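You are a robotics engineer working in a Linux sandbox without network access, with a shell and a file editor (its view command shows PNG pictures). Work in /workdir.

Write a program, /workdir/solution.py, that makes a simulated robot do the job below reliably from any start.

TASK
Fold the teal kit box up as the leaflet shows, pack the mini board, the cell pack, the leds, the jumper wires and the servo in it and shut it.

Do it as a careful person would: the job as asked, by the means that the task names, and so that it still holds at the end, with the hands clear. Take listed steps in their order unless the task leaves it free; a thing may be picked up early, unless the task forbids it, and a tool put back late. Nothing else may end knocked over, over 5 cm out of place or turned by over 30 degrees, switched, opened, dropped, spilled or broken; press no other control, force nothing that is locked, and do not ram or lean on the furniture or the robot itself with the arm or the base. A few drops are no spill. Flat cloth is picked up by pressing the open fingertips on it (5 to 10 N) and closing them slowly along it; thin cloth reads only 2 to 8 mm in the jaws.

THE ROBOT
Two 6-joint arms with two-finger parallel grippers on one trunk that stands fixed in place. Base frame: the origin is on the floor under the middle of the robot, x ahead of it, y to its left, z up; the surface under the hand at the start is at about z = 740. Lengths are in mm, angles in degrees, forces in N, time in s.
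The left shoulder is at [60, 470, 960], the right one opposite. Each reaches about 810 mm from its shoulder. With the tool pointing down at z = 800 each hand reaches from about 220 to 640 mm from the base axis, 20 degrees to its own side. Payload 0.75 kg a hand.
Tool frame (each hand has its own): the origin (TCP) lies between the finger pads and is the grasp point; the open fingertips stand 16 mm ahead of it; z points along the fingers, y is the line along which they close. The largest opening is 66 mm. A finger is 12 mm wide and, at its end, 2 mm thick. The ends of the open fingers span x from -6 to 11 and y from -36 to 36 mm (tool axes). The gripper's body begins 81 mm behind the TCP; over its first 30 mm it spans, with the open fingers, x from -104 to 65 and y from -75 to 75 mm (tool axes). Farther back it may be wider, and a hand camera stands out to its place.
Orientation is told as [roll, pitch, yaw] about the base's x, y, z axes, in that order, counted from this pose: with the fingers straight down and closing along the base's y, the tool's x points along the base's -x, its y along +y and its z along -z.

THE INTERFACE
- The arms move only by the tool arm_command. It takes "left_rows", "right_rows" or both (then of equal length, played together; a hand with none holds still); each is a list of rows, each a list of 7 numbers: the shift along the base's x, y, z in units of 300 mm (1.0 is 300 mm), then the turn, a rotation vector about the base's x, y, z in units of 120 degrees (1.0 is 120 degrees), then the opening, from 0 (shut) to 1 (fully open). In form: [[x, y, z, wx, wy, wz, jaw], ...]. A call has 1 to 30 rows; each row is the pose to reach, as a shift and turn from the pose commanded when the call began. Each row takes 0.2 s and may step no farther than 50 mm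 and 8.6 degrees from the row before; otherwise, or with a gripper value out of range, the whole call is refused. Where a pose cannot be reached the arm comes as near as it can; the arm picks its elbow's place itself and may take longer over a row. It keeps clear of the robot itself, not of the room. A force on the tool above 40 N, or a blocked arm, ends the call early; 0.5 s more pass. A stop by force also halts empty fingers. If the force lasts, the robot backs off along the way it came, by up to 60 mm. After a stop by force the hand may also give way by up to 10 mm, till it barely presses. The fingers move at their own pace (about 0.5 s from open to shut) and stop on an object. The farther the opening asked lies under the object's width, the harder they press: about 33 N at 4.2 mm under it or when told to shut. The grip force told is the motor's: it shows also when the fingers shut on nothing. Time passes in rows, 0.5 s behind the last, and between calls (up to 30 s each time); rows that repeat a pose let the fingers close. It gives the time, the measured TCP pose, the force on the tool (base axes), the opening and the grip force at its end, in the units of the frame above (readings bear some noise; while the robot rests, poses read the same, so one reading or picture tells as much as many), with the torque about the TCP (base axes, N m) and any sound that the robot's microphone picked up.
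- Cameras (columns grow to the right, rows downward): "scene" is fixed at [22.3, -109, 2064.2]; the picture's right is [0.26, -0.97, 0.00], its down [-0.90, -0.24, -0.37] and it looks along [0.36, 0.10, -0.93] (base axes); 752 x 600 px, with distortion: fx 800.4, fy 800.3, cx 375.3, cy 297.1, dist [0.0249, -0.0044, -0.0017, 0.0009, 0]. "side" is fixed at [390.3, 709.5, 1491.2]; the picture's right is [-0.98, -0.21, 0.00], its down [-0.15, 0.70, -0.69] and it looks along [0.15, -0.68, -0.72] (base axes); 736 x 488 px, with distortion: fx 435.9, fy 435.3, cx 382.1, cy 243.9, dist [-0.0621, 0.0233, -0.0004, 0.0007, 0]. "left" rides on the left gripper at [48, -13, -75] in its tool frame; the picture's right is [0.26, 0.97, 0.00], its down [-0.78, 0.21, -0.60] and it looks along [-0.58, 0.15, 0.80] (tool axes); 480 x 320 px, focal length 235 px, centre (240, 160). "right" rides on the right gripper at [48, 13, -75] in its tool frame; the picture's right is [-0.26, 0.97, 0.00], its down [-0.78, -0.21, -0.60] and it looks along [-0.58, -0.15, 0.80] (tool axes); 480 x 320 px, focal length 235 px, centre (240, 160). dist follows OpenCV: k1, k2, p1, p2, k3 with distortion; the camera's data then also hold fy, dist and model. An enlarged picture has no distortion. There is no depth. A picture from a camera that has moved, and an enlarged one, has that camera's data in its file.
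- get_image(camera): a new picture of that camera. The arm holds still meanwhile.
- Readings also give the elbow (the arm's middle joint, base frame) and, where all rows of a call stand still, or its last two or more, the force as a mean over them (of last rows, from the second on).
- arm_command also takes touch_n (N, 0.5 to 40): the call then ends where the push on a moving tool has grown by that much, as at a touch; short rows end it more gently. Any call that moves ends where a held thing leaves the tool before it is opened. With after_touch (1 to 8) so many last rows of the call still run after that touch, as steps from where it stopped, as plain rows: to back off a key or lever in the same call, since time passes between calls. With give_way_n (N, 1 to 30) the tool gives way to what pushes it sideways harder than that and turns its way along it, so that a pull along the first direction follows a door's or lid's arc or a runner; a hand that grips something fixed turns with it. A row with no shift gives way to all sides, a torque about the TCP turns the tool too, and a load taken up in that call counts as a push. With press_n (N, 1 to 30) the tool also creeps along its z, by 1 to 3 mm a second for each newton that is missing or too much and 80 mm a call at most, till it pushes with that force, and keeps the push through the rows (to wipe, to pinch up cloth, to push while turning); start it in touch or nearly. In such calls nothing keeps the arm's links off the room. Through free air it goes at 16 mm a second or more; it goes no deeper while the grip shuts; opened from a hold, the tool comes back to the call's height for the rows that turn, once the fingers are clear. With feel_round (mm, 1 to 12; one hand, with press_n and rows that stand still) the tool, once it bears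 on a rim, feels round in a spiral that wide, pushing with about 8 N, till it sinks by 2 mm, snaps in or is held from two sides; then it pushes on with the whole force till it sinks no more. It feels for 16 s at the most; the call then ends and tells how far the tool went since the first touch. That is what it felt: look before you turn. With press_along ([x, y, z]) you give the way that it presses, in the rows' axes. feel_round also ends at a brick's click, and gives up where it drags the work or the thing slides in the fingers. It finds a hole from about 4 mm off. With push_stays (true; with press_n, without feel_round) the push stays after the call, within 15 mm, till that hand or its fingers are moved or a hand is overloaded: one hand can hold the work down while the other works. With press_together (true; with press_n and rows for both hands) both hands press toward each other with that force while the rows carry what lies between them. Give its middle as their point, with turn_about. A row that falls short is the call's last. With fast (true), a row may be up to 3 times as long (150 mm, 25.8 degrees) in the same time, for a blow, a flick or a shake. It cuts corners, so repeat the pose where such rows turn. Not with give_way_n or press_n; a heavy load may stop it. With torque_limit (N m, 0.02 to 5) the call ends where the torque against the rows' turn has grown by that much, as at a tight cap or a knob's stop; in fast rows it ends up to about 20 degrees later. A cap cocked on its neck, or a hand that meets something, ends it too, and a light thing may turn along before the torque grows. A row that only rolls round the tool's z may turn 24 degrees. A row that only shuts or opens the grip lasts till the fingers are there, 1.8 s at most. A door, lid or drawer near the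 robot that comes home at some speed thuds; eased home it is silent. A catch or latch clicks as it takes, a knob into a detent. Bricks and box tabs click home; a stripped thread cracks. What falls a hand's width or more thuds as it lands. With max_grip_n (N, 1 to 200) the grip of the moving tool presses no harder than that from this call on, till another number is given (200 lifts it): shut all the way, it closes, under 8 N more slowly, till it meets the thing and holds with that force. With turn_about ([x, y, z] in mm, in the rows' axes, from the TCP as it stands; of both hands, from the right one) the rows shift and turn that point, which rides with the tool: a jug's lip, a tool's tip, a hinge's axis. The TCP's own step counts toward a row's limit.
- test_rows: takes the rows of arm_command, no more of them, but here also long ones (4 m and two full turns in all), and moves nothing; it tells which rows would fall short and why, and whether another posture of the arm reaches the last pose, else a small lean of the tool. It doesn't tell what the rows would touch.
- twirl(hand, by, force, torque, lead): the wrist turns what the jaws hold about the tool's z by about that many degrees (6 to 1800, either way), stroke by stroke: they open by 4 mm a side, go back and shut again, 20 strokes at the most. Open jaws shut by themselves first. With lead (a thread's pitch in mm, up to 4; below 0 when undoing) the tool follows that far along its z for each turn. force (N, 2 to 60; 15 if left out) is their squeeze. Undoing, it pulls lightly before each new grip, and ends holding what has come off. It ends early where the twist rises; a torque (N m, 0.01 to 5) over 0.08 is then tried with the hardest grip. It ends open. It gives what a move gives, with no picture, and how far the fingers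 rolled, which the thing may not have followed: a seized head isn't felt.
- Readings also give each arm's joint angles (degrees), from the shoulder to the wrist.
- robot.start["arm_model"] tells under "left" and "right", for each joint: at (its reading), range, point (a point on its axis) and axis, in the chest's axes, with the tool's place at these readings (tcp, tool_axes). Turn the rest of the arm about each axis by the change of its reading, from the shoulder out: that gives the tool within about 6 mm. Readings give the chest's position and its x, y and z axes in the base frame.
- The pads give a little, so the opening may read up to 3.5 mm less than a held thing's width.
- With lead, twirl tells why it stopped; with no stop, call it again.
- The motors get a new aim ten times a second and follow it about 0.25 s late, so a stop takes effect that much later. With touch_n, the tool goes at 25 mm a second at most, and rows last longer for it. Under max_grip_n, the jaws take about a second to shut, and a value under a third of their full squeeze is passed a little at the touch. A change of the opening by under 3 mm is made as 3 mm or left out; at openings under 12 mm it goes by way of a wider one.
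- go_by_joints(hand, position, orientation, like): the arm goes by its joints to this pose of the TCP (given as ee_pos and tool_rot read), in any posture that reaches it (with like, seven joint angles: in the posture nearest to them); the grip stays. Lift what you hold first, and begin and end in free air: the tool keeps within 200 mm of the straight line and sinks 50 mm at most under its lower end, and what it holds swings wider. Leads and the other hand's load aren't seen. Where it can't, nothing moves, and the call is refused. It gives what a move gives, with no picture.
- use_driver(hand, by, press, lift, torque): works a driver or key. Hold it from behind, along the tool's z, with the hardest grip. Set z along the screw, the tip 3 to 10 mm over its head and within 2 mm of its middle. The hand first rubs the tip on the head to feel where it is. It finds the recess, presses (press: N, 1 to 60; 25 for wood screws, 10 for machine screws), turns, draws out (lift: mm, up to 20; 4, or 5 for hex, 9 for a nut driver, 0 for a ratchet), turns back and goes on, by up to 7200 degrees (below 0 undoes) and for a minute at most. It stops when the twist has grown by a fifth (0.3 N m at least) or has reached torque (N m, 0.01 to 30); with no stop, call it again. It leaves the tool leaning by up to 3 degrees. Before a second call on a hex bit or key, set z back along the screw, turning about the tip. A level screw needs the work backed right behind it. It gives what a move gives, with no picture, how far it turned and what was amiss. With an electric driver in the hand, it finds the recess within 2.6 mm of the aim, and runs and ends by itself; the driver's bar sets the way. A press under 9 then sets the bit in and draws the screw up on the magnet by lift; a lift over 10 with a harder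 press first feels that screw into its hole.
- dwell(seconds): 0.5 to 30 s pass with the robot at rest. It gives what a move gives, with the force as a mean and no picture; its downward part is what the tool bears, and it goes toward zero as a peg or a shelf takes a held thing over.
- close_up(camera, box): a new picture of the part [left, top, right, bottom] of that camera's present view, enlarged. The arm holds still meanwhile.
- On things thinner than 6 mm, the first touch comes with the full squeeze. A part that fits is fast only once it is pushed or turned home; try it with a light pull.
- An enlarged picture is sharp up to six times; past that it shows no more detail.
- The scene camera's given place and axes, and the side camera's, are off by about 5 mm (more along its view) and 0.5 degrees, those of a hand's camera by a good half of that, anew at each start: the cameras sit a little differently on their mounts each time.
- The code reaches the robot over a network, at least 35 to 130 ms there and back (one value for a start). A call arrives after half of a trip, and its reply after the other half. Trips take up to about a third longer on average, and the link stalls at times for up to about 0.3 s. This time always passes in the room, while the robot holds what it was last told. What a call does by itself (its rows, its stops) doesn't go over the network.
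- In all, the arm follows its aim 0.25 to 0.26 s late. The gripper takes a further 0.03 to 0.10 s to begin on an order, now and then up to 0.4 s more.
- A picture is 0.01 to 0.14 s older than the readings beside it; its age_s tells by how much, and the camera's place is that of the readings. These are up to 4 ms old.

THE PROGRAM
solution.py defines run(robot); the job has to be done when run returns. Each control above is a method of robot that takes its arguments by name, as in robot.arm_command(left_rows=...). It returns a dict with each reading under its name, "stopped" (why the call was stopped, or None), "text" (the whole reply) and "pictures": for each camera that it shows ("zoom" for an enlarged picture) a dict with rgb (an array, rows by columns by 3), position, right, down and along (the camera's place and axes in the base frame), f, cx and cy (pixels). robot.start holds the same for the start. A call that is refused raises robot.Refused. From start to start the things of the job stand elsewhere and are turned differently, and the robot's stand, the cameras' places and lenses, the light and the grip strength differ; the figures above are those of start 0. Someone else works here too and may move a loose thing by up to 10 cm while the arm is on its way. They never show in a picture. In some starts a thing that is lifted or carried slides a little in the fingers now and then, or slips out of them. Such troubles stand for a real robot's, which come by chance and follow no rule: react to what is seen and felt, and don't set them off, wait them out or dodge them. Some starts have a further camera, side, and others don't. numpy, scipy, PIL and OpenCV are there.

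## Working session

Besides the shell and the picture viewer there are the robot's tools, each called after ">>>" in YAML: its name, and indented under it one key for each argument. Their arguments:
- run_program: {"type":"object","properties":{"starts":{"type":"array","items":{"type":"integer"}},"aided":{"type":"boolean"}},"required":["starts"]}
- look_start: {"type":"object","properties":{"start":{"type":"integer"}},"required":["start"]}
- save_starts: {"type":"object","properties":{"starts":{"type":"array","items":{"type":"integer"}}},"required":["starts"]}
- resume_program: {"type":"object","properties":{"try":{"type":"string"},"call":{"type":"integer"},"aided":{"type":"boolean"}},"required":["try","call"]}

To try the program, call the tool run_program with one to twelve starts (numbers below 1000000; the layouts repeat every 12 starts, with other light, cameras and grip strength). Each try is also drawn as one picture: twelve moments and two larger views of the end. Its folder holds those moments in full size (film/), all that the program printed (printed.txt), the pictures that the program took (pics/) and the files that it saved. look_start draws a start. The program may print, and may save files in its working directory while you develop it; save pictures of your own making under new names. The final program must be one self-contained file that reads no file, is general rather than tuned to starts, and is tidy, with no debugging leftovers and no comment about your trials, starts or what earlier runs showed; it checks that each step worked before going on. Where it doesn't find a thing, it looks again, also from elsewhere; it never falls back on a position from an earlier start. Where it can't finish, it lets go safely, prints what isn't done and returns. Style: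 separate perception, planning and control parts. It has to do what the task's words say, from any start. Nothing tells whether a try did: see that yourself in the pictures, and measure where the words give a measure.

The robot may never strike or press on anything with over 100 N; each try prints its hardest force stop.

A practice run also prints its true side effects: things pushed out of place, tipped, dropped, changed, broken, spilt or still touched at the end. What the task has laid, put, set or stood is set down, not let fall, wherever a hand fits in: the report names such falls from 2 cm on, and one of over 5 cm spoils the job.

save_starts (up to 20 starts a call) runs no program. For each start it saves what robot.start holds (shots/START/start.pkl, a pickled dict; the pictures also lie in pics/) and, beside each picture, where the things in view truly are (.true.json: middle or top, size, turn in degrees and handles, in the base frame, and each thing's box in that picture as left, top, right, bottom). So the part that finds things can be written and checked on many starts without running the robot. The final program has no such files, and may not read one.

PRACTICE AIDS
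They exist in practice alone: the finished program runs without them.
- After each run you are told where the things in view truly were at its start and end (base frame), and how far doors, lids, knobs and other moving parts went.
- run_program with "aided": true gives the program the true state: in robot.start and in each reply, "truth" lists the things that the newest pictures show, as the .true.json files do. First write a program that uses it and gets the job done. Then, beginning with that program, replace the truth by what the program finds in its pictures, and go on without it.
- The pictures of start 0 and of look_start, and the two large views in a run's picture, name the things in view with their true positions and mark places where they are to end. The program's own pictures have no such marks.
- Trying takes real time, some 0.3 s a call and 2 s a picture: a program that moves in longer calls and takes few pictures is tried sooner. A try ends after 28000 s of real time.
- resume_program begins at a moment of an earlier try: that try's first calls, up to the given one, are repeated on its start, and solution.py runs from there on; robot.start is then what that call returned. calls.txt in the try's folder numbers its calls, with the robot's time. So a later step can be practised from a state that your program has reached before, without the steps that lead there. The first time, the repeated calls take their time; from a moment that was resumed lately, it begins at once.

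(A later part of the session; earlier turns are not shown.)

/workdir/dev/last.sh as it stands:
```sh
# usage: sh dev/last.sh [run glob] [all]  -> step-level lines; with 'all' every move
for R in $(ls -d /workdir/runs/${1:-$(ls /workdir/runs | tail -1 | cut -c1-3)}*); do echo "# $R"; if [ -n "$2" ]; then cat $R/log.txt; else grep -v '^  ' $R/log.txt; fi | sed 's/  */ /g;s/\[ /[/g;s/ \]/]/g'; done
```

```bash
cd /workdir; wc -l src/*.py dev/*.py; cat solution.py
```

```text
   213 src/a_base.py
   147 src/b_box.py
   452 src/c_see.py
   175 src/d_plan.py
   258 src/e_control.py
   399 src/f_fold.py
   114 src/g_pack.py
   187 src/h_job.py
    22 dev/col.py
    18 dev/collect.py
    31 dev/dry.py
     9 dev/ed.py
   244 dev/fold.py
    18 dev/full1.py
    17 dev/full2.py
    15 dev/geo.py
    35 dev/kin.py
    23 dev/lay.py
   119 dev/lib.py
    10 dev/load.py
    95 dev/log.py
    11 dev/mont.py
     7 dev/pk.py
    20 dev/pk_test.py
    17 dev/rect.py
    46 dev/vis.py
   110 dev/x.py
  2812 total
import sys; sys.path.insert(0,'/workdir/dev')
import log
from log import *
def _go(s,hand,pose,q,_o=Rig._go_by_joints):
    if 'left the tool' in (S.last.get('stopped') or ''):
        a=s.arms[hand];out('   told-read',hand,pose[0]-a.read_pose[0],'F',a.force);return
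    _o(s,hand,pose,q)
Rig._go_by_joints=_go
def _c(s,control,_o=Rig.call,**k):
    r=_o(s,control,**k);S.last=r
    if r.get('stopped'): out('TEXT',r['text'])
    return r
Rig.call=_c;S.last={}
run=dev('047_start11',324,stop='move the box for the lid')
```

```bash
cd /workdir; sh dev/last.sh 048 all | cut -c1-260 | head -150
```

```text
# /workdir/runs/048_start11
== 328 fold the front wall (sim 503 real 3)
 329 press:23 L 2,43,97 e 2,1,-3 F -5,5,1 | box(384,12,1 y2 t0) fbe=88 nbe=86 FAR=78 NW=78 ffe=87 nfe=90 
 330 look [391.7 -0.8] 2.2 q0.95 err [0.2 0.1 0.5] 
 331 press:27 L 2,42,15 e 2,0,-1 F 1,-1,2 | 
 332 press:28 L 2,42,5 e 2,-0,2 F -3,5,26 | box(386,9,0 y2 t0) 
 333 look [393.2 -3.2] 2.1 q0.93 err [-0.2 0.7 0.5] 
 334 fold_front:278 R -6,-184,75 e -6,2,-2 F -5,-1,2 | WT=47 
 335 fold_front:283 R 1,-154,129 e 1,-2,-3 F 5,4,-2 | FW=37 WT=48 
 336 square_walls:263 R -75,-35,42 e -2,0,-2 F 0,1,2 | 
 337 square_walls:264 R -60,-35,43 e -4,0,-1 F -8,-7,4 | NW=92 
 338 square_walls:265 R -74,-45,130 e -1,-0,-4 F -0,-0,-3 | NW=87 
 339 square_walls:263 R 75,-35,47 e 2,0,3 F 1,1,2 | 
 340 square_walls:264 R 60,-37,39 e 3,-2,-5 F 12,7,-4 | FAR=92 
 341 square_walls:265 R 75,-46,127 e 2,-1,-7 F -1,-0,-4 | FAR=88 
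 342 fold_front:286 R -1,-140,71 e -1,1,2 F -4,-4,2 | FW=44 IW=2 WT=52 
 343 fold_front:291 R -1,-113,73 e -1,0,-0 F -4,-4,1 | FW=57 WT=59 
 344 fold_front:291 R -0,-88,70 e -0,1,-1 F -5,-4,2 | FW=70 WT=64 
 345 fold_front:291 R 0,-65,61 e 0,0,-2 F -6,-11,7 w57.0 | ffe=91 nfe=92 FW=90 WT=56 
 346 fold_front:291 R 2,-62,52 e 2,-2,-1 F -5,-10,6 | IW=6 WT=76 
 347 fold_front:291 R 2,-61,43 e 3,-2,-1 F -4,-7,6 w49.3 | IW=11 WT=91 
 348 fold_front:291 R 2,-65,34 e 3,-3,-0 F -4,-8,9 | FAR=90 IW=25 WT=98 
TEXT time_s: 546.1
left_ee_pos: [383.8, 57.7, 756.9]
left_tool_rot: [-1.4, 23.9, 89.4]
left_ft_force: [-0.7, 0.8, 4.3]
left_torque: [0.09, 0.09, -0.03]
left_width: 0.0
left_gripper_force: 20.9
left_joint angles: [46.0, 41.3, 0.0, 92.2, 30.7, 31.7, 111.4]
left_elbow: [229.1, 295.0, 1145.9]
right_ee_pos: [392.3, -70.5, 782.9]
right_tool_rot: [5.4, -8.3, -6.6]
right_ft_force: [0.5, 0.3, 1.1]
right_torque: [0.04, 0.02, -0.02]
right_width: 31.7
right_gripper_force: 0.8
right_joint angles: [51.9, 40.7, 0.0, 83.7, -5.7, 46.9, 61.6]
right_elbow: [209.0, -281.1, 1149.0]
left joints allow a turn about the tool's z of: [280.0, -60.0]
right joints allow a turn about the tool's z of: [110.0, -230.0]
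chest position: [-0.0, 0.1, 960.1]
chest axes: [[1.0, 0.0, 0.0002], [0.0, 1.0, -0.0001], [-0.0002, 0.0001, 1.0]]
stopped in row 2 (right hand): the held thing left the tool; the commanded pose is now the measured one
 told-read right [-6.3 10.3 1.8] F [0.5 0.3 1.1]
 told-read left [-13.6 8.4 -23.3] F [-0.7 0.8 4.3]
 349 fold_front:291 R 3,-69,24 e 3,-2,1 F 1,0,1 w31.7 | IW=49 STOP:stopped in row 2 (right hand): the held thing left the tool;
TEXT time_s: 547.8
left_ee_pos: [385.1, 58.1, 758.0]
left_tool_rot: [-1.6, 23.9, 89.4]
left_ft_force: [0.2, -0.7, 0.2]
left_torque: [0.0, -0.05, 0.06]
left_width: 0.0
left_gripper_force: 21.3
left_joint angles: [45.9, 41.2, 0.0, 92.2, 30.5, 31.6, 111.6]
left_elbow: [229.0, 295.8, 1147.1]
right_ee_pos: [393.0, -67.9, 787.6]
right_tool_rot: [-2.2, -11.0, -6.6]
right_ft_force: [2.4, 2.2, 0.2]
right_torque: [-0.03, 0.06, 0.0]
right_width: 25.3
right_gripper_force: 4.0
right_joint angles: [54.4, 43.7, 0.0, 76.7, -12.7, 56.8, 67.9]
right_elbow: [206.0, -266.0, 1136.1]
left joints allow a turn about the tool's z of: [280.0, -60.0]
right joints allow a turn about the tool's z of: [100.0, -240.0]
chest position: [0.1, -0.0, 960.1]
chest axes: [[1.0, 0.0, 0.0], [0.0, 1.0, 0.0], [0.0, 0.0, 1.0]]
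stopped in row 3 (right hand): the held thing left the tool; the commanded pose is now the measured one
 told-read right [-9.9 16.3 0.1] F [2.4 2.2 0.2]
 told-read left [-16.1 5.2 -23.1] F [0.2 -0.7 0.2]
 350 seat_tabs:301 R 6,-68,31 e 6,-1,11 F 2,2,0 | box(388,13,2 y2 t1) ffe=90 nfe=90 IW=58 WT=97 STOP:stopped in row 3 (right hand): the held thing left the tool;
 351 seat_tabs:301 R 5,-71,34 e 5,4,14 F 6,10,-3 w17.0 | BW=2 FW=89 IW=80 WT=85 
 352 seat_tabs:301 R 6,-75,35 e 6,0,14 F 5,5,-2 w12.5 | box(387,11,3 y3 t2) IW=98 WT=74 
 353 seat_tabs:301 R 3,-75,32 e 3,0,11 F 5,6,-6 w10.2 | box(385,12,2 y3 t1) BW=0 IW=108 WT=70 
 354 seat_tabs:301 R 3,-75,31 e 3,0,9 F 7,6,-6 w10.2 | IW=110 
 355 seat_tabs:301 R 4,-80,35 e 4,-2,13 F -5,-5,0 w8.6 | box(387,8,4 y2 t2) NW=90 IW=101 WT=80 
 356 seat_tabs:301 R 13,-89,28 e 13,-14,9 F 1,2,2 | box(388,5,0 y2 t0) IW=100 
 357 seat_tabs:301 R 13,-90,28 e 13,-12,9 F 6,6,-2 w8.6 | box(388,-2,1 y1 t0) heard:click, click
 358 seat_tabs:301 R 11,-91,94 e 11,-14,9 F 4,4,-3 | 
 359 seat_tabs:305 R 7,-96,59 e 7,-19,-2 F -2,-1,19 | 
 360 seat_tabs:306 R 10,-91,93 e 10,-14,8 F 0,-0,-2 | 
 361 take:87 L 15,39,21 e 12,-7,16 F -0,0,-4 | 
 362 take:87 L 20,33,201 e 17,-13,31 F 0,0,-3 | 
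 364 take:87 R 12,-90,178 e 12,-13,8 F -0,0,-2 | 
366 look [396. -13.8] 1.6 q0.72 err [0.5 0.1 1.] NW=90 FAR=91 FW=90 WT=25(80) IW=90(99)
== 368 move the box for the lid (sim 573 real 40)
ERR Trouble('stop asked') take:73 < work:74 < go:93
```

```bash
cd /workdir; cat src/a_base.py src/b_box.py
```

```text
import collections
import contextlib
import itertools
import re

import cv2
import numpy as np
from scipy.spatial.transform import Rotation

# ======================================================================== geometry helpers

TABLE = 740.0
X, Y, Z = np.eye(3)
DOWN = np.diag([-1.0, 1.0, -1.0])
HANDS = ("left", "right")
OTHER = {"left": "right", "right": "left"}


class Trouble(Exception):
    """A step could not be done."""


def unit(v):
    v = np.asarray(v, float)
    return v / np.linalg.norm(v)


def turn(rotvec):
    """Rotation matrix of a rotation vector in degrees."""
    return cv2.Rodrigues(np.radians(np.asarray(rotvec, float)))[0]


def rotvec(R):
    return Rotation.from_matrix(R).as_rotvec(degrees=True)


def cos(a):
    return np.cos(np.radians(a))


def sin(a):
    return np.sin(np.radians(a))


def about_y(a):
    c, s = cos(a), sin(a)
    return np.array([[c, 0, s], [0, 1, 0], [-s, 0, c]])


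def about_z(a):
    c, s = cos(a), sin(a)
    return np.array([[c, -s, 0], [s, c, 0], [0, 0, 1]])


def wrap(a, period=360.0):
    return (a + period / 2) % period - period / 2


def tool_axes(along, closing):
    """Tool orientation with the fingers along one direction, closing nearest to another."""
    z = unit(along)
    y = unit(np.asarray(closing, float) - np.dot(closing, z) * z)
    return np.stack([np.cross(y, z), y, z], 1)


def from_rpy(angles):
    return Rotation.from_euler("xyz", angles, degrees=True).as_matrix() @ DOWN


def to_rpy(R):
    return Rotation.from_matrix(R @ DOWN).as_euler("xyz", degrees=True)


class Frame:
    """A level frame on the table, given by x, y and a turn about the vertical."""

    def __init__(self, x, y, yaw):
        self.origin = np.array([x, y, TABLE], float)
        self.yaw = float(yaw)
        self.R = about_z(yaw)

    def at(self, *p):
        return self.origin + self.dir(*p)

    def dir(self, *d):
        return np.asarray(d[0] if len(d) == 1 else d, float) @ self.R.T

    def local(self, p):
        return (np.asarray(p, float) - self.origin) @ self.R

    def moved(self, du, dv, dyaw=0.0):
        return Frame(*self.at(du, dv, 0)[:2], self.yaw + dyaw)

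    def toward(self, other, share):
        return Frame(*(self.origin + share * (other.origin - self.origin))[:2],
                     self.yaw + share * wrap(other.yaw - self.yaw))

    def carried(self, start, goal):
        """Where this frame gets to when it goes along with another from start to goal."""
        return Frame(*goal.at(start.local(self.origin))[:2], self.yaw + goal.yaw - start.yaw)

    def is_near(self, other, mm, degrees):
        return np.linalg.norm(self.origin - other.origin) < mm and abs(wrap(self.yaw - other.yaw)) < degrees


# ======================================================================== arm kinematics

UPPER_ARM, FOREARM, HAND_LENGTH, ELBOW_BEND = 305.94, 300.0, 200.0, 11.31
TIP = 16.0
OPENING = 66.0
JOINT_MIN = np.array([-175, -104, 2, -175, -105, -175.0])
JOINT_MAX = np.array([175, 70, 178, 175, 126, 175.0])


class Chain:
    """The arm as its motors read it: joint angles to the TCP and back."""

    def __init__(self, hand):
        self.sign = -1 if hand == "left" else 1
        self.shoulder = np.array([60.0, -470.0 * self.sign, 960.0])

    def links(self, q):
        """Elbow, wrist, tool orientation and the six joint axes."""
        waist = about_z(self.sign * q[0])
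        elbow = self.shoulder + UPPER_ARM * (waist @ about_y(q[1] + ELBOW_BEND))[:, 2]
        fore = waist @ about_y(q[1] + q[2])
        rolled = fore @ about_z(self.sign * q[3])
        R = rolled @ about_y(q[4]) @ about_z(self.sign * q[5])
        axes = np.array([self.sign * Z, waist[:, 1], waist[:, 1], self.sign * fore[:, 2],
                         rolled[:, 1], self.sign * R[:, 2]])
        return elbow, elbow + FOREARM * fore[:, 2], R, axes

    def forward(self, q):
        _, wrist, R, _ = self.links(q)
        return wrist + HAND_LENGTH * R[:, 2], R

    def inverse(self, p, R, near=None):
        """Joint angles for a TCP pose, and the reach to spare (mm)."""
        d = p - HAND_LENGTH * R[:, 2] - self.shoulder
        spare = UPPER_ARM + FOREARM - np.linalg.norm(d)
        r = UPPER_ARM + FOREARM - max(spare, 1e-3)
        waist = np.degrees(np.arctan2(d[1], d[0]))
        line = np.degrees(np.arctan2(np.hypot(d[0], d[1]), d[2]))
        upper = line - np.degrees(np.arccos((UPPER_ARM ** 2 + r * r - FOREARM ** 2) / (2 * UPPER_ARM * r)))
        fore = line + np.degrees(np.arccos((FOREARM ** 2 + r * r - UPPER_ARM ** 2) / (2 * FOREARM * r)))
        M = (about_z(waist) @ about_y(fore)).T @ R
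        pitch = np.degrees(np.arccos(np.clip(M[2, 2], -1, 1)))
        rolls = np.degrees([np.arctan2(M[1, 2], M[0, 2]), np.arctan2(M[2, 1], -M[2, 0])])
        shoulder = upper - ELBOW_BEND
        options = []
        for flip in (0, 180):
            a, b = wrap(self.sign * (rolls + flip))
            q = np.array([self.sign * waist, shoulder, fore - shoulder, a, -pitch if flip else pitch, b])
            if near is not None:
                q[[3, 5]] = near[[3, 5]] + wrap(q[[3, 5]] - near[[3, 5]])
            options.append(q)
        if near is None:
            return min(options, key=lambda q: abs(q[3]) + 0.4 * abs(q[5]) + 1000 * (joint_margin(q) < 4)), spare
        return min(options, key=lambda q: np.abs(q - near).sum()), spare

    def statics(self, q):
        """Jacobian of the fingertips (m per rad) and the levers of the links' weights."""
        elbow, wrist, R, axes = self.links(q)
        tip = wrist + (HAND_LENGTH + TIP) * R[:, 2]
        pivots = np.array([self.shoulder, self.shoulder, elbow, wrist, wrist, wrist])
        out = about_z(self.sign * q[0])[:, 0]
        levers = np.array([elbow - self.shoulder, wrist - elbow, HAND_LENGTH * R[:, 2]]) @ out / 300
        return np.cross(axes, tip - pivots).T / 1000, levers


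class ArmModel:
    """Where the hand and its camera truly are for given joint readings.

    The errors are joint offsets (6), the shoulder's place (6), the camera's mount (6) and flex (2).
    """

    SPREAD = np.array([2.0] * 6 + [10, 10, 5, 0.5, 0.5, 1] + [3, 3, 4, 0.4, 0.4, 0.4] + [0.5, 0.5])

    def __init__(self, hand):
        self.chain = Chain(hand)
        self.errors = np.zeros(len(self.SPREAD))

    def _offsets(self, q, e):
        lever = self.chain.statics(q)[1]
        return e[:6] + [0, e[18] * (lever @ [1, 0.6, 0.2]), e[19] * (lever @ [0, 1, 0.35]), 0, 0, 0]

    def tcp(self, q, errors=None):
        e = self.errors if errors is None else errors
        p, R = self.chain.forward(q + self._offsets(q, e))
        base = turn(e[9:12])
        return self.chain.shoulder + e[6:9] + base @ (p - self.chain.shoulder), base @ R

    def tip(self, q):
        p, R = self.tcp(q)
        return p + TIP * R[:, 2], R

    def camera(self, q, mount, errors=None):
        """Place and axes of the hand's camera; mount is its given place and axes in the tool frame."""
        e = self.errors if errors is None else errors
        p, R = self.tcp(q, e)
        return p + R @ (mount[0] + e[12:15]), R @ turn(e[15:18]) @ mount[1]

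    def joints(self, tip, R, near=None):
        """Joint readings that put the fingertips at a true pose, and the reach to spare."""
        e, base = self.errors, turn(self.errors[9:12])
        p = self.chain.shoulder + base.T @ (tip - TIP * R[:, 2] - self.chain.shoulder - e[6:9])
        q, spare = self.chain.inverse(p, base.T @ R, None if near is None else near + e[:6])
        return q - self._offsets(q - e[:6], e), spare


def joint_margin(q):
    return min((q - JOINT_MIN).min(), (JOINT_MAX - q).min())


# ======================================================================== the kit box and its contents
#
# The box's frame lies on the table under the middle of its floor: u across the blank, away from the
# robot, and v along it, from the front wall to the lid.

CARD = 3.0
WALL_U, WALL_V, WALL_WIDTH, WALL_TOP = 91.5, 81.5, 58.1, 61.0
EAR_V, TOP_WIDTH, INNER_END = 78.3, 6.9, 201.5
LID_U, LID_LENGTH, FLAP_WIDTH = 87.3, 153.0, 49.5
TUCK_V = WALL_V + WALL_WIDTH + LID_LENGTH
SIDE = {-1: "near", 1: "far"}
END = {-1: "front", 1: "back"}


class Panel:
    """A convex piece of the blank. Its first two corners end the crease on which it hangs from its parent."""

    def __init__(self, parent, corners):
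        self.parent = parent
        self.corners = np.array(corners, float)
        self.ends = np.roll(self.corners, -1, 0)
        along = self.ends - self.corners
        self.outward = np.c_[along[:, 1], -along[:, 0]] / np.linalg.norm(along, axis=1)[:, None]
        self.outward *= np.sign(self.outward[0] @ (self.corners[0] - self.corners.mean(0)))
        self.normals = np.vstack([np.c_[self.outward, np.zeros(len(along))], Z, -Z])
        self.offsets = np.r_[(self.outward * self.corners).sum(1), CARD, 0]
        self.printed = np.r_[True, np.zeros(len(along) - 1, bool), True, True]
        self.pivot = np.r_[self.corners[0], CARD / 2]
        self.axis = np.cross(Z, self.normals[0])
        self.hull = np.array([[u, v, z] for u, v in self.corners for z in (0, CARD)])

    def rim(self, step=5.0):
        """Points along the edges, clear of the corners, with the edges' outward normals."""
        points, normals = [], []
        for a, b, n in zip(self.corners, self.ends, self.outward):
            length = np.linalg.norm(b - a)
            for s in np.linspace(4, length - 4, int(length / step)) if length > 9 else []:
                points.append(np.r_[a + (b - a) * s / length, CARD / 2])
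                normals.append(np.r_[n, 0])
        return np.array(points).reshape(-1, 3), np.array(normals).reshape(-1, 3)

    def covers(self, point):
        return (self.outward @ point <= self.offsets[:-2]).all()


def cut_blank():
    """The panels of the flat blank by name, each after its parent."""
    def band(parent, u0, v0, u1, v1):
        return Panel(parent, [(-u0, v0), (u0, v0), (u1, v1), (-u1, v1)])

    panels = {"floor": band(None, WALL_U, -WALL_V, WALL_U, WALL_V),
              "front wall": band("floor", 92.5, -WALL_V, 92.5, -139.6),
              "wall top": band("front wall", 88.7, -139.6, 88.7, -146.5),
              "inner wall": band("wall top", 88.7, -146.5, 85.7, -INNER_END),
              "back wall": band("floor", 92.5, WALL_V, 92.5, 139.6),
              "lid": band("back wall", LID_U, 139.6, LID_U, TUCK_V),
              "tuck": band("lid", 82, TUCK_V, 70.3, TUCK_V + FLAP_WIDTH)}
    for s, side in SIDE.items():
        def piece(parent, corners, f=1):
            return Panel(parent, np.array(corners) * [s, f])
        panels[f"{side} tab"] = piece("inner wall", [(32, -INNER_END), (67, -INNER_END), (65, -204.5), (34, -204.5)])
        panels[f"{side} wall"] = piece("floor", [(WALL_U, -EAR_V), (WALL_U, EAR_V), (149.5, EAR_V), (149.5, -EAR_V)])
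        panels[f"{side} wing"] = piece("lid", [(LID_U, 286), (LID_U, 146), (96, 148.5), (106, 154), (116, 165),
                                               (136.8, 201), (136.8, 266)])
        for f, end in END.items():
            panels[f"{side} {end} ear"] = piece(f"{side} wall", [(94, EAR_V), (147.3, EAR_V), (147.3, 119),
                                                                (137, 137.5), (94, 137.5)], f)
    for name, panel in panels.items():
        beyond = (panel.corners + panel.ends) / 2 + panel.outward
        for child in (p for p in panels.values() if p.parent == name):
            panel.printed[:-2] |= [child.covers(point) for point in beyond]
    return panels


PANELS = cut_blank()


class Box(Frame):
    """The kit box: where its floor lies, and by how many degrees each panel is folded up."""

    def __init__(self, x, y, yaw, folds=None):
        super().__init__(x, y, yaw)
        self.folds = dict.fromkeys(PANELS, 0.0) | (folds or {})

    def __getitem__(self, panel):
        return self.folds[panel]

    def folded(self, folds):
        return Box(*self.origin[:2], self.yaw, self.folds | folds)

    def put(self, frame):
        return Box(*frame.origin[:2], frame.yaw, self.folds)

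    def placings(self):
        """For each panel, the turn and the shift that take it from the flat blank to its place."""
        out = {"floor": (self.R, self.origin)}
        for name, panel in list(PANELS.items())[1:]:
            R, t = out[panel.parent]
            fold = R @ turn(panel.axis * self.folds[name])
            out[name] = fold, t + (R - fold) @ panel.pivot
        return out

    def hulls(self):
        return {name: PANELS[name].hull @ R.T + t for name, (R, t) in self.placings().items()}

    def points(self):
        return np.vstack(list(self.hulls().values()))


def carried_by(name):
    """A panel and all that hang from it."""
    return [name] + [n for child, panel in PANELS.items() if panel.parent == name for n in carried_by(child)]


class Kind:
    """A kind of packet: its size, its colour (hue in degrees, saturation, least brightness), its place in the box."""

    def __init__(self, size, hue, saturation, value, slot):
        self.size, self.slot = np.array(size, float), np.array(slot, float)
        self.hue, self.saturation, self.value = hue, saturation, value


PACKETS = {"mini board": Kind((72, 44, 17), (240, 295), (0.16, 1), 0.1, (-38, 33)),
           "cell pack": Kind((54, 32, 16), (43, 68), (0.45, 1), 0.1, (45, -28)),
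           "leds": Kind((48, 34, 17), (-16, 12), (0.33, 1), 0.1, (1, -34)),
           "jumper wires": Kind((70, 30, 16), (-180, 180), (0, 0.2), 0.42, (12, 34)),
           "servo": Kind((44, 36, 18), (18, 39), (0.61, 1), 0.1, (-43, -36))}


class Packet(Frame):
    """A packet where it lies; its size is its length along the frame's first axis, its width and its height."""

    def __init__(self, name, x, y, yaw, size):
        super().__init__(x, y, yaw)
        self.name, self.size = name, size

    def put(self, frame):
        return Packet(self.name, *frame.origin[:2], frame.yaw, self.size)

    def points(self):
        return self.at(np.array(list(itertools.product((-0.5, 0.5), (-0.5, 0.5), (0, 1)))) * self.size)

    def footprint(self, margin=0.0):
        """A grid of points under the packet, reaching a margin beyond it."""
        a, b = (np.linspace(-h, h, 2 + int(h / 3)) for h in self.size[:2] / 2 + margin)
        return self.at(np.array(list(itertools.product(a, b, [0]))))
```

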